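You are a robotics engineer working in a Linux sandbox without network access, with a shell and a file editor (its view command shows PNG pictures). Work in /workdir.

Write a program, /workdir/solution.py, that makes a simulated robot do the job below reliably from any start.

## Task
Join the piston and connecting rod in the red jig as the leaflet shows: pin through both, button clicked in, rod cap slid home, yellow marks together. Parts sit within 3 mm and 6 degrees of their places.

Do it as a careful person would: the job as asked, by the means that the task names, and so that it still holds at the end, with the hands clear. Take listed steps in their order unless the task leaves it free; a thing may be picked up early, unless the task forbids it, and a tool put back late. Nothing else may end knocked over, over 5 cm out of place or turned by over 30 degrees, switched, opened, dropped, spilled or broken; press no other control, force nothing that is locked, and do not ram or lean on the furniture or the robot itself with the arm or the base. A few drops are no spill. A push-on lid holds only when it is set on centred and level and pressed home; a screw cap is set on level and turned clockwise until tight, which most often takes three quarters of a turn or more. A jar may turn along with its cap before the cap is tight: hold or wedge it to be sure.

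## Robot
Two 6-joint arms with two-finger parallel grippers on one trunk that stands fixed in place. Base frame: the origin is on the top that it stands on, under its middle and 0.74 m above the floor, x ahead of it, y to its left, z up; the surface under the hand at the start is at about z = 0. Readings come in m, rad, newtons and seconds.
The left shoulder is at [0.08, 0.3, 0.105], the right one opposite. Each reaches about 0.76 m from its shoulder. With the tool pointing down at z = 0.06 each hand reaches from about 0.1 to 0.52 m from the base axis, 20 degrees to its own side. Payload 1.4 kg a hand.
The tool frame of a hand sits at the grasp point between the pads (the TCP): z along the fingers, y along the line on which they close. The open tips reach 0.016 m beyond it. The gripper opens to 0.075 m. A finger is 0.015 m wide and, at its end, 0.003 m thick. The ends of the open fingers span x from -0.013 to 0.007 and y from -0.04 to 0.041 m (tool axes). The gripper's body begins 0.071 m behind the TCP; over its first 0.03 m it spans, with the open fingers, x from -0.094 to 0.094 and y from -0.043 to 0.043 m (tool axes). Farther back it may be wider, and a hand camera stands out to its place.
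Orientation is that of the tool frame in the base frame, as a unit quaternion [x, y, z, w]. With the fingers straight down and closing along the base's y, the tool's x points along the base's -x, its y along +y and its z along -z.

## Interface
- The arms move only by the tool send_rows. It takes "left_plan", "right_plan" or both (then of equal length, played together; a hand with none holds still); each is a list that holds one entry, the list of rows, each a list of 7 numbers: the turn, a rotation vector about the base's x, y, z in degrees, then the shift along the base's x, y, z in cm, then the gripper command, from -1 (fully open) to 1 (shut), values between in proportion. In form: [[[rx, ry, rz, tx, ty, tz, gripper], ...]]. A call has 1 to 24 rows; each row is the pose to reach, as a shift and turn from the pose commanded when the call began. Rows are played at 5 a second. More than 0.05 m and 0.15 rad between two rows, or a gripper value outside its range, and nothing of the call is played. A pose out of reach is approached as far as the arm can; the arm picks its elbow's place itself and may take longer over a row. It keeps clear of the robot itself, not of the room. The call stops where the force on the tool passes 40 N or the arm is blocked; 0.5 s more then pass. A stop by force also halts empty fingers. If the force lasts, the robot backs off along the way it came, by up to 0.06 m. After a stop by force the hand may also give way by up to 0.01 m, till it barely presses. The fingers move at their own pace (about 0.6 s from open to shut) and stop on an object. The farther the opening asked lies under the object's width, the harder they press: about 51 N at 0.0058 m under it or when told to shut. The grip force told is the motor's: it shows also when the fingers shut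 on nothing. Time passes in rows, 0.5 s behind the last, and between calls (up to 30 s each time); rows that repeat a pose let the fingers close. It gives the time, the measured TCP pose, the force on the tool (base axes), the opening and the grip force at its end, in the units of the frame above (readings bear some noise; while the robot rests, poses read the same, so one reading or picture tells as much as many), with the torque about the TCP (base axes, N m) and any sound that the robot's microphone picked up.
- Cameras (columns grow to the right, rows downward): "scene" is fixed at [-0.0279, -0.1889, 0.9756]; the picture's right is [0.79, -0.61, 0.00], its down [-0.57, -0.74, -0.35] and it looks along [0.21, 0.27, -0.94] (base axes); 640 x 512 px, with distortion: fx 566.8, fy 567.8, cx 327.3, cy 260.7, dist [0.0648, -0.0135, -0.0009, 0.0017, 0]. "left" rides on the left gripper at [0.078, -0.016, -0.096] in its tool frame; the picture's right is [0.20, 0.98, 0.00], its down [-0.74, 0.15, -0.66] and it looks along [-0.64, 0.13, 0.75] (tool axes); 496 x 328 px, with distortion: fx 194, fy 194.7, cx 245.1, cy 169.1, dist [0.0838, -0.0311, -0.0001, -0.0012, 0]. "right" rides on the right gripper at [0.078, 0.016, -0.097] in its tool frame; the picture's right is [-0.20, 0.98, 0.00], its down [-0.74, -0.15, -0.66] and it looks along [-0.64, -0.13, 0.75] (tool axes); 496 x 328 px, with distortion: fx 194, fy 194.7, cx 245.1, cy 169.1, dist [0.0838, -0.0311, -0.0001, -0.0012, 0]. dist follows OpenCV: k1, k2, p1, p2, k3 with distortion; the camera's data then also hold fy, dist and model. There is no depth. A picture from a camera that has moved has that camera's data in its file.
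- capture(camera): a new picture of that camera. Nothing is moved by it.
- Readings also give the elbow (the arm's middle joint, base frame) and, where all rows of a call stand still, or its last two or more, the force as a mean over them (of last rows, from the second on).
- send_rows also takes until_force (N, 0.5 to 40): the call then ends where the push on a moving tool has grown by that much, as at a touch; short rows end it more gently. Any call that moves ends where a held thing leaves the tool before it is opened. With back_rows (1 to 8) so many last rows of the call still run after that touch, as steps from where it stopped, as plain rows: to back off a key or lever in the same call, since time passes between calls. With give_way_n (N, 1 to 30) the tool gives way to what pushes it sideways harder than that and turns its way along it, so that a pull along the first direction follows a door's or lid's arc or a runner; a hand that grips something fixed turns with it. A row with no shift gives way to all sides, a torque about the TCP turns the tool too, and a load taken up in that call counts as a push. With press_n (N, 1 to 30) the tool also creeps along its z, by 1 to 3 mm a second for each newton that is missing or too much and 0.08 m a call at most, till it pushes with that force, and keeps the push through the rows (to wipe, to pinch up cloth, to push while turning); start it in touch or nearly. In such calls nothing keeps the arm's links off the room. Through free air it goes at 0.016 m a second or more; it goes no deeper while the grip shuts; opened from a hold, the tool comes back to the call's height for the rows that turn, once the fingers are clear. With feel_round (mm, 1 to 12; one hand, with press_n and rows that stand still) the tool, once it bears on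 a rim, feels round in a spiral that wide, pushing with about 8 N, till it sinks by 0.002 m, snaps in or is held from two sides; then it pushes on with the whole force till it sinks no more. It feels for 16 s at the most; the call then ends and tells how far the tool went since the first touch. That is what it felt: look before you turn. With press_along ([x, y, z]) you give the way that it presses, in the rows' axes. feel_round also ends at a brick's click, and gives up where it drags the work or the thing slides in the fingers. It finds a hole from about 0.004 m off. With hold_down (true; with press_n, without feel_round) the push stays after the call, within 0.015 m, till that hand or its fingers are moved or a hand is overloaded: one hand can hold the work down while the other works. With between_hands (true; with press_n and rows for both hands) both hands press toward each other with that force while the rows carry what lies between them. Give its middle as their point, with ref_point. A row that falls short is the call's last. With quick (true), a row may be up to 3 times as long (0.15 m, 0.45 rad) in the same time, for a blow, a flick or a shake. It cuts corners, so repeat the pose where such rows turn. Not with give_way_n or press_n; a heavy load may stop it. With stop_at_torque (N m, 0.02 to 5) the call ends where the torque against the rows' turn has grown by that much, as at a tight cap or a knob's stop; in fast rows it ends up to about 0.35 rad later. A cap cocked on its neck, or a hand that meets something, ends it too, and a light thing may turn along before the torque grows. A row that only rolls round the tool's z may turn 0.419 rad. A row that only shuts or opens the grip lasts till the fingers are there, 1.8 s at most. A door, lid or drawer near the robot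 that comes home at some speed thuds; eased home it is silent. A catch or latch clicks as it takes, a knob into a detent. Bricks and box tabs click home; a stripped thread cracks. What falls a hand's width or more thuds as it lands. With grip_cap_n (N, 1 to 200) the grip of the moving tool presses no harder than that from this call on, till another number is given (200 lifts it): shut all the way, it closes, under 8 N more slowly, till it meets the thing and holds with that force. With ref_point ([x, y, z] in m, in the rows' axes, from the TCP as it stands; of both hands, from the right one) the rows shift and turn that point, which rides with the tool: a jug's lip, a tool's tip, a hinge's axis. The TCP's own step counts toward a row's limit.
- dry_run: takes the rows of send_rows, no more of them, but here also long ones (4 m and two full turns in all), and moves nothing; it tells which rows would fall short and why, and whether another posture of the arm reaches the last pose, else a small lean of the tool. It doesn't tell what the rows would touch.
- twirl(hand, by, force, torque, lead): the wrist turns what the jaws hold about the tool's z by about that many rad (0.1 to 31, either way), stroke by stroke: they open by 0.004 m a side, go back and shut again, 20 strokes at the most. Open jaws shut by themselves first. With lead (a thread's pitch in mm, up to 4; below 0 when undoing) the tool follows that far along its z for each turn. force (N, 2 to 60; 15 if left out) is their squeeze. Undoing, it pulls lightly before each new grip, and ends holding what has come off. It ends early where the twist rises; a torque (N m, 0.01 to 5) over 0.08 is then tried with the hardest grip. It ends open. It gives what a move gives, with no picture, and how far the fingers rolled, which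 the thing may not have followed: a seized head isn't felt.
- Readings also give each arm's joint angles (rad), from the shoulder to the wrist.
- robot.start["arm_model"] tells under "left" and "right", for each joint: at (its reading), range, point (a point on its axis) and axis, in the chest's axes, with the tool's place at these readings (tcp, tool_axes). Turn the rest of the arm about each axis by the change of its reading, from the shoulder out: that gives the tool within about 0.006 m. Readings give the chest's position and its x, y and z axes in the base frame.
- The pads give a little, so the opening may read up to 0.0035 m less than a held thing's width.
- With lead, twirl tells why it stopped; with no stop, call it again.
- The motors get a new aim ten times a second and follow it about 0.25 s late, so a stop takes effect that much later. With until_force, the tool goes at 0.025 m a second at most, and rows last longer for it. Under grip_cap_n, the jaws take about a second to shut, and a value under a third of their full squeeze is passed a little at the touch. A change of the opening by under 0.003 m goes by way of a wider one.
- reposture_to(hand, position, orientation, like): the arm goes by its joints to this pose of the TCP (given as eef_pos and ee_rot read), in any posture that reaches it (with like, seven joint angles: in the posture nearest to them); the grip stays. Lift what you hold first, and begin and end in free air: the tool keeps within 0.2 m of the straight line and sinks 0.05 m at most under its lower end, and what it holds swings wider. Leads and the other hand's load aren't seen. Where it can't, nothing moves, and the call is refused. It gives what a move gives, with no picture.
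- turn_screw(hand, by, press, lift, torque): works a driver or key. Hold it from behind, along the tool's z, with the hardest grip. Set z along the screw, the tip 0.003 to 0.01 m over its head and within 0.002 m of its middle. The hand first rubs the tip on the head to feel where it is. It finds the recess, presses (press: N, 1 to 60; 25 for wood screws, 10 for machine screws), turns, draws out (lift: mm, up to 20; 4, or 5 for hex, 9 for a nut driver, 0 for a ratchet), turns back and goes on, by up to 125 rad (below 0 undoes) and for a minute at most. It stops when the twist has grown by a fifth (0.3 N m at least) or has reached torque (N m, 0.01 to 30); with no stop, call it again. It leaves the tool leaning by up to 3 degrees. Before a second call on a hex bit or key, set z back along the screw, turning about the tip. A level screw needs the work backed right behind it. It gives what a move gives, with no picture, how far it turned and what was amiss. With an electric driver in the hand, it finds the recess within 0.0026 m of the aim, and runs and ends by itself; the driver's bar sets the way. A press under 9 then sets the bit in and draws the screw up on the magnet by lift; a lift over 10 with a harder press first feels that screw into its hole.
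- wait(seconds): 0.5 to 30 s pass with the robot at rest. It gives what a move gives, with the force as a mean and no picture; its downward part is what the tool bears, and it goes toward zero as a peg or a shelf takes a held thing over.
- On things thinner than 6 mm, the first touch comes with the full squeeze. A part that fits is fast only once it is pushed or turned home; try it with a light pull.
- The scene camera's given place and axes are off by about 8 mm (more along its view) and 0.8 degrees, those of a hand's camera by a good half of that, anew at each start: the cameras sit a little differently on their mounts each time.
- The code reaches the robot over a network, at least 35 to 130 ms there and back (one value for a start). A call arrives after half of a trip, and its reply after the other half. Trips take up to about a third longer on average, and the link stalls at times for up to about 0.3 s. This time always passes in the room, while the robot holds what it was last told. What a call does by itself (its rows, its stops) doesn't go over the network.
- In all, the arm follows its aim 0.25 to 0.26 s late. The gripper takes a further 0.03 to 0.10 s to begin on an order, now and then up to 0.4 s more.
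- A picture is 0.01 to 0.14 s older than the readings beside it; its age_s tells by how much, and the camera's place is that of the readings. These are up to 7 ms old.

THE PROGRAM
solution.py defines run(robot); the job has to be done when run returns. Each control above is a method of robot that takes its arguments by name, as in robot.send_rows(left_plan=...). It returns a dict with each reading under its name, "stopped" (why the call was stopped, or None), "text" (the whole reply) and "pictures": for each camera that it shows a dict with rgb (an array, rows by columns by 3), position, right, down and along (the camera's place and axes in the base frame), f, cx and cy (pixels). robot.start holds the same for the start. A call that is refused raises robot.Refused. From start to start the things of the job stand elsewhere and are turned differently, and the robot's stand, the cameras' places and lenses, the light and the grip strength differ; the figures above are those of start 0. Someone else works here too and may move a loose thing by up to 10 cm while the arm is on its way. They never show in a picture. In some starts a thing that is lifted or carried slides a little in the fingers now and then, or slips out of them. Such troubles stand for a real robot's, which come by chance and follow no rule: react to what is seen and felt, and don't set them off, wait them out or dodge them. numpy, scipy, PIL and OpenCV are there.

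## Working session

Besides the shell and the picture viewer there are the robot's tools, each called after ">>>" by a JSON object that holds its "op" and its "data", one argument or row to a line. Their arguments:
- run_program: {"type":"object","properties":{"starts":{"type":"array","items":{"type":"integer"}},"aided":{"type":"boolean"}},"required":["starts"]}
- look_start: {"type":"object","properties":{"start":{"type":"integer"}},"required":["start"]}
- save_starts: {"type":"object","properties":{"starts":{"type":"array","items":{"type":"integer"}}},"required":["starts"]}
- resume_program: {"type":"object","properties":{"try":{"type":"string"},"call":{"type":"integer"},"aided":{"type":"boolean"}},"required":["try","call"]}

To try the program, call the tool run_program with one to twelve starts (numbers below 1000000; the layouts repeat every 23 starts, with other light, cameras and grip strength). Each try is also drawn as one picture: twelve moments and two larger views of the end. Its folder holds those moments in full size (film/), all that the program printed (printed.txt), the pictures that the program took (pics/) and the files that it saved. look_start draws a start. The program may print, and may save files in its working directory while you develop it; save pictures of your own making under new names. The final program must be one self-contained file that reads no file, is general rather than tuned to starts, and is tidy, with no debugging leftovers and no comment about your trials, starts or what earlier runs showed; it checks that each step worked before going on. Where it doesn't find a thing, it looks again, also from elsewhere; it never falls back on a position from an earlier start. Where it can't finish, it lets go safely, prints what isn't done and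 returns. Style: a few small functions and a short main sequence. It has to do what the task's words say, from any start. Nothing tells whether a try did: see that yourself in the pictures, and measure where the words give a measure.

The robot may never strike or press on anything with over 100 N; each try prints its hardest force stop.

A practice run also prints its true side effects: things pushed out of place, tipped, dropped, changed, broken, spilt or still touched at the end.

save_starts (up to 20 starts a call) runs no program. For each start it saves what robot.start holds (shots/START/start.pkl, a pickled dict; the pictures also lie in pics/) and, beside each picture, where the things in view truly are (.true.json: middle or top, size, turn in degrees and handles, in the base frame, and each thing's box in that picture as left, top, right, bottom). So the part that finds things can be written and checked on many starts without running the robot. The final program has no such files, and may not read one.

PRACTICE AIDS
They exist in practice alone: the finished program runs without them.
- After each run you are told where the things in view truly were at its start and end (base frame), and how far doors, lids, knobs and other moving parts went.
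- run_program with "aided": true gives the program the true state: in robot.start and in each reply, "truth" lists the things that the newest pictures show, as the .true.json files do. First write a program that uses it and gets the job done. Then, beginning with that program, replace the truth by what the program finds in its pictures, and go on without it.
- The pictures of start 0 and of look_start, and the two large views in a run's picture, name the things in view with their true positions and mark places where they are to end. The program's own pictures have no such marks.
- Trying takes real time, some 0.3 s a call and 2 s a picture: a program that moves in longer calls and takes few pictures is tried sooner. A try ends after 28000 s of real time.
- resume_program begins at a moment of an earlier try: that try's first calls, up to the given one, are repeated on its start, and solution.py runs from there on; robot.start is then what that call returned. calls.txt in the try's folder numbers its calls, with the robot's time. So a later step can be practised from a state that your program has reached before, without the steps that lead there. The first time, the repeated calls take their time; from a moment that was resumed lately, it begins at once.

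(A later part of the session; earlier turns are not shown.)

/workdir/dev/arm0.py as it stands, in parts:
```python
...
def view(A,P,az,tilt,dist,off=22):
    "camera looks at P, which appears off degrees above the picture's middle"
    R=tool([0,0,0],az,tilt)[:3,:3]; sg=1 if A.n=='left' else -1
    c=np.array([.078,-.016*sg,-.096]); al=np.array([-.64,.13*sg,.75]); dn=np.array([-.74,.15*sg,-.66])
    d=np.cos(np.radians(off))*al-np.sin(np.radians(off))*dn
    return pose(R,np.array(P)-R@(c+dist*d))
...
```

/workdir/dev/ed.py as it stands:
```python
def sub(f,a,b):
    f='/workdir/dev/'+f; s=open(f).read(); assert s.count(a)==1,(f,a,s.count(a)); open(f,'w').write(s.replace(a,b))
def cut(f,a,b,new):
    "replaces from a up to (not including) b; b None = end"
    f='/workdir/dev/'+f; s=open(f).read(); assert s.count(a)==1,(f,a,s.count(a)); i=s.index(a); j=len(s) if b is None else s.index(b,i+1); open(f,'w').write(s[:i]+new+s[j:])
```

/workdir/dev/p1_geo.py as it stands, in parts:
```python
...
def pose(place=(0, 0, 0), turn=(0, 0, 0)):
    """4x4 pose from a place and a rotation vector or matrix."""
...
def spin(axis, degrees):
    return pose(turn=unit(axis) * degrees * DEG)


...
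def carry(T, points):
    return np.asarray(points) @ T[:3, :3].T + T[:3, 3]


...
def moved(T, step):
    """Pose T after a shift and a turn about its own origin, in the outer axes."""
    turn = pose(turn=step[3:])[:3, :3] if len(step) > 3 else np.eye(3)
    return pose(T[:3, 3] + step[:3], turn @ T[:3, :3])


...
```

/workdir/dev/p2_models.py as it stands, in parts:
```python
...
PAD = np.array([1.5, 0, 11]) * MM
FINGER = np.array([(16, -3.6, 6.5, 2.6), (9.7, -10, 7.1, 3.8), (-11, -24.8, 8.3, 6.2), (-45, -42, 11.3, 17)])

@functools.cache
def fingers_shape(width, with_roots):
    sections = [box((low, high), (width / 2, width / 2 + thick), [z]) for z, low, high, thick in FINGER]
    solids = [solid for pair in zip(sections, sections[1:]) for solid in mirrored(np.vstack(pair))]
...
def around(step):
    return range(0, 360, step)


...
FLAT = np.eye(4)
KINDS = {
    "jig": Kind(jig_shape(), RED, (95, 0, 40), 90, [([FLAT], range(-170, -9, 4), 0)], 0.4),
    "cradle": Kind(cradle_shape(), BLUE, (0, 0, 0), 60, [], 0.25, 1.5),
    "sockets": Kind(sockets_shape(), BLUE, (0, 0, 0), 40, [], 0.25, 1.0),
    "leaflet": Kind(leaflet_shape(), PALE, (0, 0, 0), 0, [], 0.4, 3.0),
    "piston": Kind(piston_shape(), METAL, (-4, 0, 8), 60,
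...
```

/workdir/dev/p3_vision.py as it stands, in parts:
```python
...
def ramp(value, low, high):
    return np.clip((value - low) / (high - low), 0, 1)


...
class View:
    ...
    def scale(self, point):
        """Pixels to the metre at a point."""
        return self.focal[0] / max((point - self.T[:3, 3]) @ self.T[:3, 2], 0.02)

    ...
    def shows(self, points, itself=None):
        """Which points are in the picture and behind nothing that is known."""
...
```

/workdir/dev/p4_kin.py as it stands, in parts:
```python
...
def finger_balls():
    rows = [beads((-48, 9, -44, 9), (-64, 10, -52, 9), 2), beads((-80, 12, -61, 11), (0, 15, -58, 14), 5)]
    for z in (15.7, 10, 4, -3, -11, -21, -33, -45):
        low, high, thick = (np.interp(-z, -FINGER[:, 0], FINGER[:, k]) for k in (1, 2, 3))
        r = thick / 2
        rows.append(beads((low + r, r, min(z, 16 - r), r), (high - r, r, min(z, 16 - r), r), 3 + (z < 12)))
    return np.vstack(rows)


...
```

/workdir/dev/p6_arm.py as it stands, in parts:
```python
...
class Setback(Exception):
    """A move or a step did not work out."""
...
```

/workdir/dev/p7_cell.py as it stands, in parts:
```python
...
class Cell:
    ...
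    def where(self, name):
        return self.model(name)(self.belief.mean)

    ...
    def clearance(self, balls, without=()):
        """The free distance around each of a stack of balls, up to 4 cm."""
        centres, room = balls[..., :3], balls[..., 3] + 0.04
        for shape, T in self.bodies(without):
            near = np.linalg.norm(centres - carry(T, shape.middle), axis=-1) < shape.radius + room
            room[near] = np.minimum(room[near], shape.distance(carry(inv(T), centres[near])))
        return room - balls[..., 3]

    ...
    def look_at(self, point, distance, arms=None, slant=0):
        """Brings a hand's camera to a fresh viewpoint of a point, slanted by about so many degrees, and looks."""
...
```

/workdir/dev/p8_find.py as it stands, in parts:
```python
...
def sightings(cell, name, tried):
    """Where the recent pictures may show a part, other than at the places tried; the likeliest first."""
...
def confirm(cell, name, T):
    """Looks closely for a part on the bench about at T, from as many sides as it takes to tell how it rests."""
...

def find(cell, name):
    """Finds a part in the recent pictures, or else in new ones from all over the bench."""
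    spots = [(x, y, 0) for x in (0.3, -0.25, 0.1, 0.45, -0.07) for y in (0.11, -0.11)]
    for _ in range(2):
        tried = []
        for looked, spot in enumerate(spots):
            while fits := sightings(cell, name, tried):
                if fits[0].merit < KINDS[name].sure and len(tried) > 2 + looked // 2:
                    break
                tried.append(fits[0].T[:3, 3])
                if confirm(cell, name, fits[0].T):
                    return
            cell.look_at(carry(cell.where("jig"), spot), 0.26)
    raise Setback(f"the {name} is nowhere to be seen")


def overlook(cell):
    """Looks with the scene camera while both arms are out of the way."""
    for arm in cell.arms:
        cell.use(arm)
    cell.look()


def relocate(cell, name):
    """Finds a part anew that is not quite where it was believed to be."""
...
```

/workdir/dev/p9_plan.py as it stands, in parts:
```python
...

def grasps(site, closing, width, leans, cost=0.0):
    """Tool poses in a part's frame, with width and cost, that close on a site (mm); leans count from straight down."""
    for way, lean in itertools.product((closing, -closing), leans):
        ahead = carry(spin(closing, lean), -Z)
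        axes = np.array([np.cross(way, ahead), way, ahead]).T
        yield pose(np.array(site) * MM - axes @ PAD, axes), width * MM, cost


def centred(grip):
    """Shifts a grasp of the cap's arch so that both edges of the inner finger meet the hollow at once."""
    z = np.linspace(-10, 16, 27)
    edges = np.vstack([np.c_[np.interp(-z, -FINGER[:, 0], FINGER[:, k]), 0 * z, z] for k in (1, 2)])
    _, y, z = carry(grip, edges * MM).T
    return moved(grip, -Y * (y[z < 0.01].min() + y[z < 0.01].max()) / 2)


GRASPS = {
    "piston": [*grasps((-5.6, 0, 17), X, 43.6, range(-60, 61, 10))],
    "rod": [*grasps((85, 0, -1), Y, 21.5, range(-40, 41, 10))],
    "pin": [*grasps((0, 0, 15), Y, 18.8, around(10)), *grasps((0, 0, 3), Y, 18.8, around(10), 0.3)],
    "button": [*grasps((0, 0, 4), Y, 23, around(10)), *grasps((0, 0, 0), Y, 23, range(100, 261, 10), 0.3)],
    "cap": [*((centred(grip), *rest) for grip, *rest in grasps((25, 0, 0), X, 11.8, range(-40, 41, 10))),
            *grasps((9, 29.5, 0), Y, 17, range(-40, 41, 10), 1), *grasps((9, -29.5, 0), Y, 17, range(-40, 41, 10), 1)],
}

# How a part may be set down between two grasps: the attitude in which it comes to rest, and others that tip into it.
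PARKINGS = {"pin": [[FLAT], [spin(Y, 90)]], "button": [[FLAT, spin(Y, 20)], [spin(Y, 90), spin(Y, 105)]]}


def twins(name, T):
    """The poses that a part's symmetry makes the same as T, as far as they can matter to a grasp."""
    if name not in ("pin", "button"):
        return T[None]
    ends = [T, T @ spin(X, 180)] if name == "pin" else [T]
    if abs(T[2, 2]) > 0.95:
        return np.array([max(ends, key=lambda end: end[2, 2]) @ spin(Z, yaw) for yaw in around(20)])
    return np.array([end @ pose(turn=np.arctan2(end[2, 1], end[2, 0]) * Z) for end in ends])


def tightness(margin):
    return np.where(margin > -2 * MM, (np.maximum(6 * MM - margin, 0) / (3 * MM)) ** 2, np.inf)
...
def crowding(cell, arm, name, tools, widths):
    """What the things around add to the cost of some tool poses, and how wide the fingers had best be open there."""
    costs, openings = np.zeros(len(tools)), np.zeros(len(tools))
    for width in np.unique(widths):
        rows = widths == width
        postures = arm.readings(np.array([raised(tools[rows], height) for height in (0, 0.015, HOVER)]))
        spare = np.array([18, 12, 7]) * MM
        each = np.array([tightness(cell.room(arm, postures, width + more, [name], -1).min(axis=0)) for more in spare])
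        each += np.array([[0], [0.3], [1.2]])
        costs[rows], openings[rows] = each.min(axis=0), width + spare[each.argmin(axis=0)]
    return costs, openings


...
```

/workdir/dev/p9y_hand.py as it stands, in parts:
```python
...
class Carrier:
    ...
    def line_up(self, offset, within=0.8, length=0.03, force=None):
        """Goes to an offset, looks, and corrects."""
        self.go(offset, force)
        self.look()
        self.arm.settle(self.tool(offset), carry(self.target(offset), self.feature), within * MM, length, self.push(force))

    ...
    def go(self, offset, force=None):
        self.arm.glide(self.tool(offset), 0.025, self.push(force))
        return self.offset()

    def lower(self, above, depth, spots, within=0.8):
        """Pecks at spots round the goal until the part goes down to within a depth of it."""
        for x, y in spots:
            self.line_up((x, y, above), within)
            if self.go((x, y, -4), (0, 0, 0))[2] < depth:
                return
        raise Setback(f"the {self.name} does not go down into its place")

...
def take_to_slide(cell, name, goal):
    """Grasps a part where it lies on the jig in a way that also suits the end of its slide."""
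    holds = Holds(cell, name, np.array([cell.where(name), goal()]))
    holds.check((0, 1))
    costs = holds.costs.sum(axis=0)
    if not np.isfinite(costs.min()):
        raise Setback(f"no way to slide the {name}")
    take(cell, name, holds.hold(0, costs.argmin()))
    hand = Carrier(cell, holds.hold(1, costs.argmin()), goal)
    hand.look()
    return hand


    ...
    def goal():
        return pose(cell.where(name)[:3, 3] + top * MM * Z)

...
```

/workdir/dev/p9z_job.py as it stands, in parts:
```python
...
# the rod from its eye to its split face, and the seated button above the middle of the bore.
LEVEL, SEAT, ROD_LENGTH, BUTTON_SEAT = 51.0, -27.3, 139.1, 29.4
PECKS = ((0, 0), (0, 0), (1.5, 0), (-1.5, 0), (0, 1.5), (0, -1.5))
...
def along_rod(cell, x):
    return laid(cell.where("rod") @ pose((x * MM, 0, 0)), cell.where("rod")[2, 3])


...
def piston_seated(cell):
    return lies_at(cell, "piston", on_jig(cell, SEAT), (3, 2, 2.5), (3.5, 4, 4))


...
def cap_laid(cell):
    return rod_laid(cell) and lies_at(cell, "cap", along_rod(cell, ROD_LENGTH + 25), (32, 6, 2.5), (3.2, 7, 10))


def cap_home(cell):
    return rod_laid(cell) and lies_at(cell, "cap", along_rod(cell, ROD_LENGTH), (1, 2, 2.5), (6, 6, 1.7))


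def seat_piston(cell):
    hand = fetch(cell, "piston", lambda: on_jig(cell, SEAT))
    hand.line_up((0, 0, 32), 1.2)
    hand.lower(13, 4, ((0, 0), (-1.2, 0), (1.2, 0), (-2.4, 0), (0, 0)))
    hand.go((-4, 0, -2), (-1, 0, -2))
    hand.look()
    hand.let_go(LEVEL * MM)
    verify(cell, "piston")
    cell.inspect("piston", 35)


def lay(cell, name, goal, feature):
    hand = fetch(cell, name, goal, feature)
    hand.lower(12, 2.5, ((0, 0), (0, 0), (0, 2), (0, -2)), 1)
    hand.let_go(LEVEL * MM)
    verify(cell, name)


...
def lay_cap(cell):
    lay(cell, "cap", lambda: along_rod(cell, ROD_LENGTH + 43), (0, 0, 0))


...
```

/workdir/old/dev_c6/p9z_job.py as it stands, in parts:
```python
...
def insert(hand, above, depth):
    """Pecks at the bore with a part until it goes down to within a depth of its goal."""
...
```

```bash
cd /workdir/dev; export OMP_NUM_THREADS=1; cat > /tmp/e3.py <<'EOF'
import sys; sys.path.insert(0,'/workdir/dev')
from ed import *
sub('p2_models.py','''

@functools.cache''','''

def finger_section(z):
    return [np.interp(-z, -FINGER[:, 0], FINGER[:, k]) for k in (1, 2, 3)]


@functools.cache''')
sub('p4_kin.py','(np.interp(-z, -FINGER[:, 0], FINGER[:, k]) for k in (1, 2, 3))','finger_section(z)')
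cut('p9_plan.py','def grasps(site','def twins','''def grasps(site, closing, width, leans, cost=0.0):
    """Tool poses in a part's frame, with width and cost, that close on a site (mm); leans count from -z, or else x."""
    for way, lean in itertools.product((closing, -closing), leans):
        ahead = carry(spin(closing, lean), X if closing[2] else -Z)
        axes = np.array([np.cross(way, ahead), way, ahead]).T
        yield pose(np.array(site) * MM - axes @ PAD, axes), width * MM, cost


def aligned(choices, axis, share, value):
    """Shifts grasps of a flat part along an axis until a share of the fingers' breadth on it lies under a value (mm)."""
    z = np.linspace(-20, 16, 37)
    outline = np.vstack([np.c_[x, 0 * z, z] for x in finger_section(z)[:2]]) * MM
    for grip, width, cost in choices:
        points = carry(grip, outline)
        along = points[points[:, 2] < 9 * MM] @ axis
        yield moved(grip, axis * (value * MM - along.min() - share * np.ptp(along))), width, cost


def unhindered(name, *choices):
    """Those grasps in which nothing wider comes between the fingers, even if they are a little off."""
    for grip, width, cost in itertools.chain(*choices):
        x, y, z = carry(inv(grip), KINDS[name].shape.at).T / MM
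        low, high, _ = finger_section(z)
        if np.abs(y[(z < 18) & (x > low - 2) & (x < high + 2)]).max() * MM < width / 2 + 1.5 * MM:
            yield grip, width, cost


UPRIGHT = range(-40, 41, 10)
GRASPS = {
    "piston": [*unhindered("piston", grasps((-5.6, 0, 17), X, 43.6, UPRIGHT),
                           *(grasps((-2.6, 30 * s, 0), X, 49.6, range(-40 * s, -141 * s, -10 * s), 1) for s in (1, -1)),
                           *(grasps((1, 26 * s, 0), Z, 50.8, range(-35 * s, -66 * s, -10 * s), 1) for s in (1, -1)))],
    "rod": [*aligned(grasps((85, 0, -1), Y, 22, UPRIGHT), X, 1, 96.5)],
    "pin": [*grasps((0, 0, 15), Y, 18.8, around(10)), *grasps((0, 0, 3), Y, 18.8, around(10), 0.3)],
    "button": [*grasps((0, 0, 4), Y, 23, around(10)), *grasps((0, 0, 0), Y, 23, range(100, 261, 10), 0.3)],
    "cap": [row for s in (1, -1) for row in aligned(grasps((10.25, 0, 1.5), X, 20.5, UPRIGHT), s * Y, 0, 25.5)],
}
SLIDING_GRASPS = {"rod": GRASPS["rod"], "cap": [*aligned(grasps((25, 0, 0), X, 11.8, UPRIGHT), Y, 0.5, 0)]}

# How a part may be set down between two grasps: the attitude in which it comes to rest, and others that tip into it.
PARKINGS = {"piston": [[FLAT], [spin(X, 90)], [spin(X, -90)]], "pin": [[FLAT], [spin(Y, 90)]],
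            "button": [[FLAT, spin(Y, 20)], [spin(Y, 90), spin(Y, 105)]]}


''')
sub('p9_plan.py','np.arctan2(end[2, 1], end[2, 0])','np.arctan2(-end[2, 1], -end[2, 0])')
sub('p9_plan.py','spare = np.array([18, 12, 7]) * MM','spare = np.array([max(18 * MM, 0.47 * width), 12 * MM, 7 * MM])')
sub('p9y_hand.py','np.array([cell.where(name), goal()]))','np.array([cell.where(name), goal()]), SLIDING_GRASPS[name])')
sub('p9y_hand.py','''        for x, y in spots:
            self.line_up((x, y, above), within)
            if self.go((x, y, -4), (0, 0, 0))[2] < depth:''','''        for k, (x, y) in enumerate(spots):
            self.line_up((x, y, above), within)
            if self.go((x, y, -3), (0, 0, 0))[2] < depth + 0.3 * k:''')
sub('p9z_job.py','51.0, -27.3, 139.1','51.0, -28.2, 139.1')
sub('p9z_job.py','hand.lower(13, 4, ((0, 0), (-1.2, 0), (1.2, 0), (-2.4, 0), (0, 0)))','hand.lower(13, 1.8, ((0, 0), (-1, 0), (0, 1.2), (0, -1.2), (1.2, 0), (-2.2, 0)))')
sub('p9z_job.py','(3, 2, 2.5), (3.5, 4, 4))','(3, 2, 2.5), (2, 2, 4))')
sub('p9z_job.py','hand.lower(12, 2.5, ((0, 0), (0, 0), (0, 2), (0, -2)), 1)','hand.lower(12, 2.2, ((0, 0), (0, 2), (0, -2), (0, 0)), 1)')
sub('p9z_job.py','ROD_LENGTH + 43','ROD_LENGTH + 48')
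sub('p9z_job.py','along_rod(cell, ROD_LENGTH), (1, 2, 2.5)','along_rod(cell, ROD_LENGTH - 0.6), (1.6, 2, 2.5)')
sub('p9z_job.py','ROD_LENGTH + 25), (32, 6, 2.5)','ROD_LENGTH + 28), (35, 6, 2.5)')
cut('p8_find.py','def find(cell, name):','def overlook','''def find(cell, name):
    """Finds a part in the recent pictures, or else in new ones of where these show the least of the bench."""
    grid = carry(cell.where("jig"), box(np.arange(-0.45, 0.6, 0.03), np.arange(-0.3, 0.23, 0.03), [0.012]))
    reach = np.hypot(grid[:, 0] - 0.06, np.abs(grid[:, 1]) - 0.3)
    grid = grid[(reach > 0.08) & (reach < 0.54) & (cell.clearance(np.c_[grid, 0 * reach]) > 5 * MM)]
    near = np.exp(-np.sum((grid[:, None] - grid) ** 2, axis=2) / 0.09 ** 2)
    open_to_doubt, tried, long_shots = np.ones(len(grid)), [], 0
    for looked in range(16):
        while fits := sightings(cell, name, tried):
            if fits[0].merit < KINDS[name].sure and (long_shots := long_shots + 1) > 1 + looked // 2:
                long_shots -= 1
                break
            tried.append(fits[0].T[:3, 3])
            if confirm(cell, name, fits[0].T):
                return
        tried = tried if looked != 8 else []
        shown = [view.shows(grid) * ramp(np.array([view.scale(p) for p in grid]), 350, 900) for view in cell.views]
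        spot = np.argmax(near @ (open_to_doubt * np.prod(1 - 0.8 * np.array(shown), axis=0)))
        open_to_doubt *= 1 - 0.8 * near[spot]
        cell.look_at(grid[spot], 0.24)
    raise Setback(f"the {name} is nowhere to be seen")


''')
EOF
python /tmp/e3.py; python - <<'EOF'
from lib import *
for n in GRASPS:
    print(n,len(GRASPS[n]))
for g,w,c in GRASPS['piston']+GRASPS['cap'][:18]+GRASPS['rod']: print((carry(g,PAD)*1000).round(0),'ahead',g[:3,2].round(2),'x',g[:3,0].round(1),w) if abs(g[2,2])>.99 or w>.04 else 0
EOF
```

```text
piston 64
rod 18
pin 144
button 106
cap 36
[-6.  0. 17.] ahead [ 0.   -0.64 -0.77] x [ 0.   0.8 -0.6] 0.0436
[-6.  0. 17.] ahead [ 0.   -0.5  -0.87] x [ 0.   0.9 -0.5] 0.0436
[-6.  0. 17.] ahead [ 0.   -0.34 -0.94] x [ 0.   0.9 -0.3] 0.0436
[-6.  0. 17.] ahead [ 0.   -0.17 -0.98] x [ 0.   1.  -0.2] 0.0436
[-6.  0. 17.] ahead [ 0.  0. -1.] x [-0.  1.  0.] 0.0436
[-6.  0. 17.] ahead [ 0.    0.17 -0.98] x [-0.   1.   0.2] 0.0436
[-6.  0. 17.] ahead [ 0.   -0.17 -0.98] x [ 0.  -1.   0.2] 0.0436
[-6.  0. 17.] ahead [ 0.  0. -1.] x [ 0. -1.  0.] 0.0436
[-6.  0. 17.] ahead [ 0.    0.17 -0.98] x [ 0.  -1.  -0.2] 0.0436
[-6.  0. 17.] ahead [ 0.    0.34 -0.94] x [ 0.  -0.9 -0.3] 0.0436
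[-6.  0. 17.] ahead [ 0.    0.5  -0.87] x [ 0.  -0.9 -0.5] 0.0436
[-6.  0. 17.] ahead [ 0.    0.64 -0.77] x [ 0.  -0.8 -0.6] 0.0436
[-3. 30.  0.] ahead [ 0.   -0.64 -0.77] x [ 0.   0.8 -0.6] 0.049600000000000005
[-3. 30.  0.] ahead [ 0.   -0.77 -0.64] x [ 0.   0.6 -0.8] 0.049600000000000005
[-3. 30.  0.] ahead [ 0.   -0.87 -0.5 ] x [ 0.   0.5 -0.9] 0.049600000000000005
[-3. 30.  0.] ahead [ 0.   -0.94 -0.34] x [ 0.   0.3 -0.9] 0.049600000000000005
[-3. 30.  0.] ahead [ 0.   -0.98 -0.17] x [ 0.   0.2 -1. ] 0.049600000000000005
[-3. 30.  0.] ahead [ 0. -1. -0.] x [ 0.  0. -1.] 0.049600000000000005
[-3. 30.  0.] ahead [ 0.   -0.98  0.17] x [ 0.  -0.2 -1. ] 0.049600000000000005
[-3. 30.  0.] ahead [ 0.   -0.94  0.34] x [ 0.  -0.3 -0.9] 0.049600000000000005
[-3. 30.  0.] ahead [ 0.   -0.87  0.5 ] x [ 0.  -0.5 -0.9] 0.049600000000000005
[-3. 30.  0.] ahead [ 0.   -0.77  0.64] x [ 0.  -0.6 -0.8] 0.049600000000000005
[-3. 30.  0.] ahead [ 0.   -0.64  0.77] x [ 0.  -0.8 -0.6] 0.049600000000000005
[-3. 30.  0.] ahead [ 0.   -0.64 -0.77] x [ 0.  -0.8  0.6] 0.049600000000000005
[-3. 30.  0.] ahead [ 0.   -0.77 -0.64] x [ 0.  -0.6  0.8] 0.049600000000000005
[-3. 30.  0.] ahead [ 0.   -0.87 -0.5 ] x [ 0.  -0.5  0.9] 0.049600000000000005
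[-3. 30.  0.] ahead [ 0.   -0.94 -0.34] x [ 0.  -0.3  0.9] 0.049600000000000005
[-3. 30.  0.] ahead [ 0.   -0.98 -0.17] x [ 0.  -0.2  1. ] 0.049600000000000005
[-3. 30.  0.] ahead [ 0. -1. -0.] x [ 0. -0.  1.] 0.049600000000000005
[-3. 30.  0.] ahead [ 0.   -0.98  0.17] x [-0.   0.2  1. ] 0.049600000000000005
[-3. 30.  0.] ahead [ 0.   -0.94  0.34] x [-0.   0.3  0.9] 0.049600000000000005
[-3. 30.  0.] ahead [ 0.   -0.87  0.5 ] x [-0.   0.5  0.9] 0.049600000000000005
[-3. 30.  0.] ahead [ 0.   -0.77  0.64] x [-0.   0.6  0.8] 0.049600000000000005
[-3. 30.  0.] ahead [ 0.   -0.64  0.77] x [-0.   0.8  0.6] 0.049600000000000005
[ -3. -30.   0.] ahead [ 0.    0.64 -0.77] x [-0.   0.8  0.6] 0.049600000000000005
[ -3. -30.   0.] ahead [ 0.    0.77 -0.64] x [-0.   0.6  0.8] 0.049600000000000005
[ -3. -30.   0.] ahead [ 0.    0.87 -0.5 ] x [-0.   0.5  0.9] 0.049600000000000005
[ -3. -30.   0.] ahead [ 0.    0.94 -0.34] x [-0.   0.3  0.9] 0.049600000000000005
[ -3. -30.   0.] ahead [ 0.    0.98 -0.17] x [-0.   0.2  1. ] 0.049600000000000005
[ -3. -30.   0.] ahead [ 0.  1. -0.] x [-0.  0.  1.] 0.049600000000000005
[ -3. -30.   0.] ahead [0.   0.98 0.17] x [ 0.  -0.2  1. ] 0.049600000000000005
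[ -3. -30.   0.] ahead [0.   0.94 0.34] x [ 0.  -0.3  0.9] 0.049600000000000005
[ -3. -30.   0.] ahead [0.   0.87 0.5 ] x [ 0.  -0.5  0.9] 0.049600000000000005
[ -3. -30.   0.] ahead [0.   0.77 0.64] x [ 0.  -0.6  0.8] 0.049600000000000005
[ -3. -30.   0.] ahead [0.   0.64 0.77] x [ 0.  -0.8  0.6] 0.049600000000000005
[ -3. -30.   0.] ahead [ 0.    0.64 -0.77] x [ 0.  -0.8 -0.6] 0.049600000000000005
[ -3. -30.   0.] ahead [ 0.    0.77 -0.64] x [ 0.  -0.6 -0.8] 0.049600000000000005
[ -3. -30.   0.] ahead [ 0.    0.87 -0.5 ] x [ 0.  -0.5 -0.9] 0.049600000000000005
[ -3. -30.   0.] ahead [ 0.    0.94 -0.34] x [ 0.  -0.3 -0.9] 0.049600000000000005
[ -3. -30.   0.] ahead [ 0.    0.98 -0.17] x [ 0.  -0.2 -1. ] 0.049600000000000005
[ -3. -30.   0.] ahead [ 0.  1. -0.] x [ 0. -0. -1.] 0.049600000000000005
[ -3. -30.   0.] ahead [0.   0.98 0.17] x [ 0.   0.2 -1. ] 0.049600000000000005
[ -3. -30.   0.] ahead [0.   0.94 0.34] x [ 0.   0.3 -0.9] 0.049600000000000005
[ -3. -30.   0.] ahead [0.   0.87 0.5 ] x [ 0.   0.5 -0.9] 0.049600000000000005
[ -3. -30.   0.] ahead [0.   0.77 0.64] x [ 0.   0.6 -0.8] 0.049600000000000005
[ -3. -30.   0.] ahead [0.   0.64 0.77] x [ 0.   0.8 -0.6] 0.049600000000000005
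[ 1. 26.  0.] ahead [ 0.82 -0.57  0.  ] x [-0.6 -0.8  0. ] 0.0508
[ 1. 26.  0.] ahead [ 0.71 -0.71  0.  ] x [-0.7 -0.7  0. ] 0.0508
[ 1. 26.  0.] ahead [ 0.57 -0.82  0.  ] x [-0.8 -0.6  0. ] 0.0508
[ 1. 26.  0.] ahead [ 0.42 -0.91  0.  ] x [-0.9 -0.4  0. ] 0.0508
[  1. -26.   0.] ahead [0.82 0.57 0.  ] x [-0.6  0.8  0. ] 0.0508
[  1. -26.   0.] ahead [0.71 0.71 0.  ] x [-0.7  0.7  0. ] 0.0508
[  1. -26.   0.] ahead [0.57 0.82 0.  ] x [-0.8  0.6  0. ] 0.0508
[  1. -26.   0.] ahead [0.42 0.91 0.  ] x [-0.9  0.4  0. ] 0.0508
[10. 41.  1.] ahead [ 0.  0. -1.] x [0. 1. 0.] 0.0205
[10. 31.  1.] ahead [ 0.  0. -1.] x [ 0. -1.  0.] 0.0205
[79.  0. -1.] ahead [ 0.  0. -1.] x [-1.  0.  0.] 0.022
[90.  0. -1.] ahead [ 0.  0. -1.] x [1. 0. 0.] 0.022
```

```bash
cd /workdir; ls; ls dev; wc -l dev/p[0-9]*.py; ls runs | tail -30
```

```text
dev
old
pics
runs
shots
solution.py
start0
v
__pycache__
arm0.py
cal.py
crop.py
ds.py
ed.py
jig.pkl
kin.py
lib.py
m3.py
m4.py
m_fin.py
m_jig.py
m_parts.py
m_parts2.py
mont.py
p1_geo.py
p2_models.py
p3_vision.py
p4_kin.py
p5_belief.py
p6_arm.py
p7_cell.py
p8_find.py
p9_plan.py
p9y_hand.py
p9z_job.py
pis.pkl
plot.py
rec.py
replay.py
seg.sh
sheet.py
show.py
t1.py
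t10.py
t11.py
t12.py
t13.py
t14.py
t15.py
t16.py
t17.py
t18.py
t19.py
t2.py
t20.py
t21.py
t22.py
t23.py
t24.py
t25.py
t26.py
t27.py
t28.py
t29.py
t3.py
t30.py
t31.py
t32.py
t4.py
t5.py
t6.py
t7.py
t8.py
t9.py
  230 dev/p1_geo.py
  162 dev/p2_models.py
  265 dev/p3_vision.py
   89 dev/p4_kin.py
   49 dev/p5_belief.py
  183 dev/p6_arm.py
  249 dev/p7_cell.py
  156 dev/p8_find.py
  172 dev/p9_plan.py
  187 dev/p9y_hand.py
  243 dev/p9z_job.py
 1985 total
016_start18
016_start20
016_start21
016_start4
016_start5
016_start7
016_start8
016_start9
017_start0
017_start11
017_start3
017_start6
018_start0
018_start11
018_start12
018_start14
018_start3
018_start6
019_start1
019_start10
019_start13
019_start15
019_start2
019_start20
019_start21
019_start4
019_start5
019_start7
019_start8
019_start9
```

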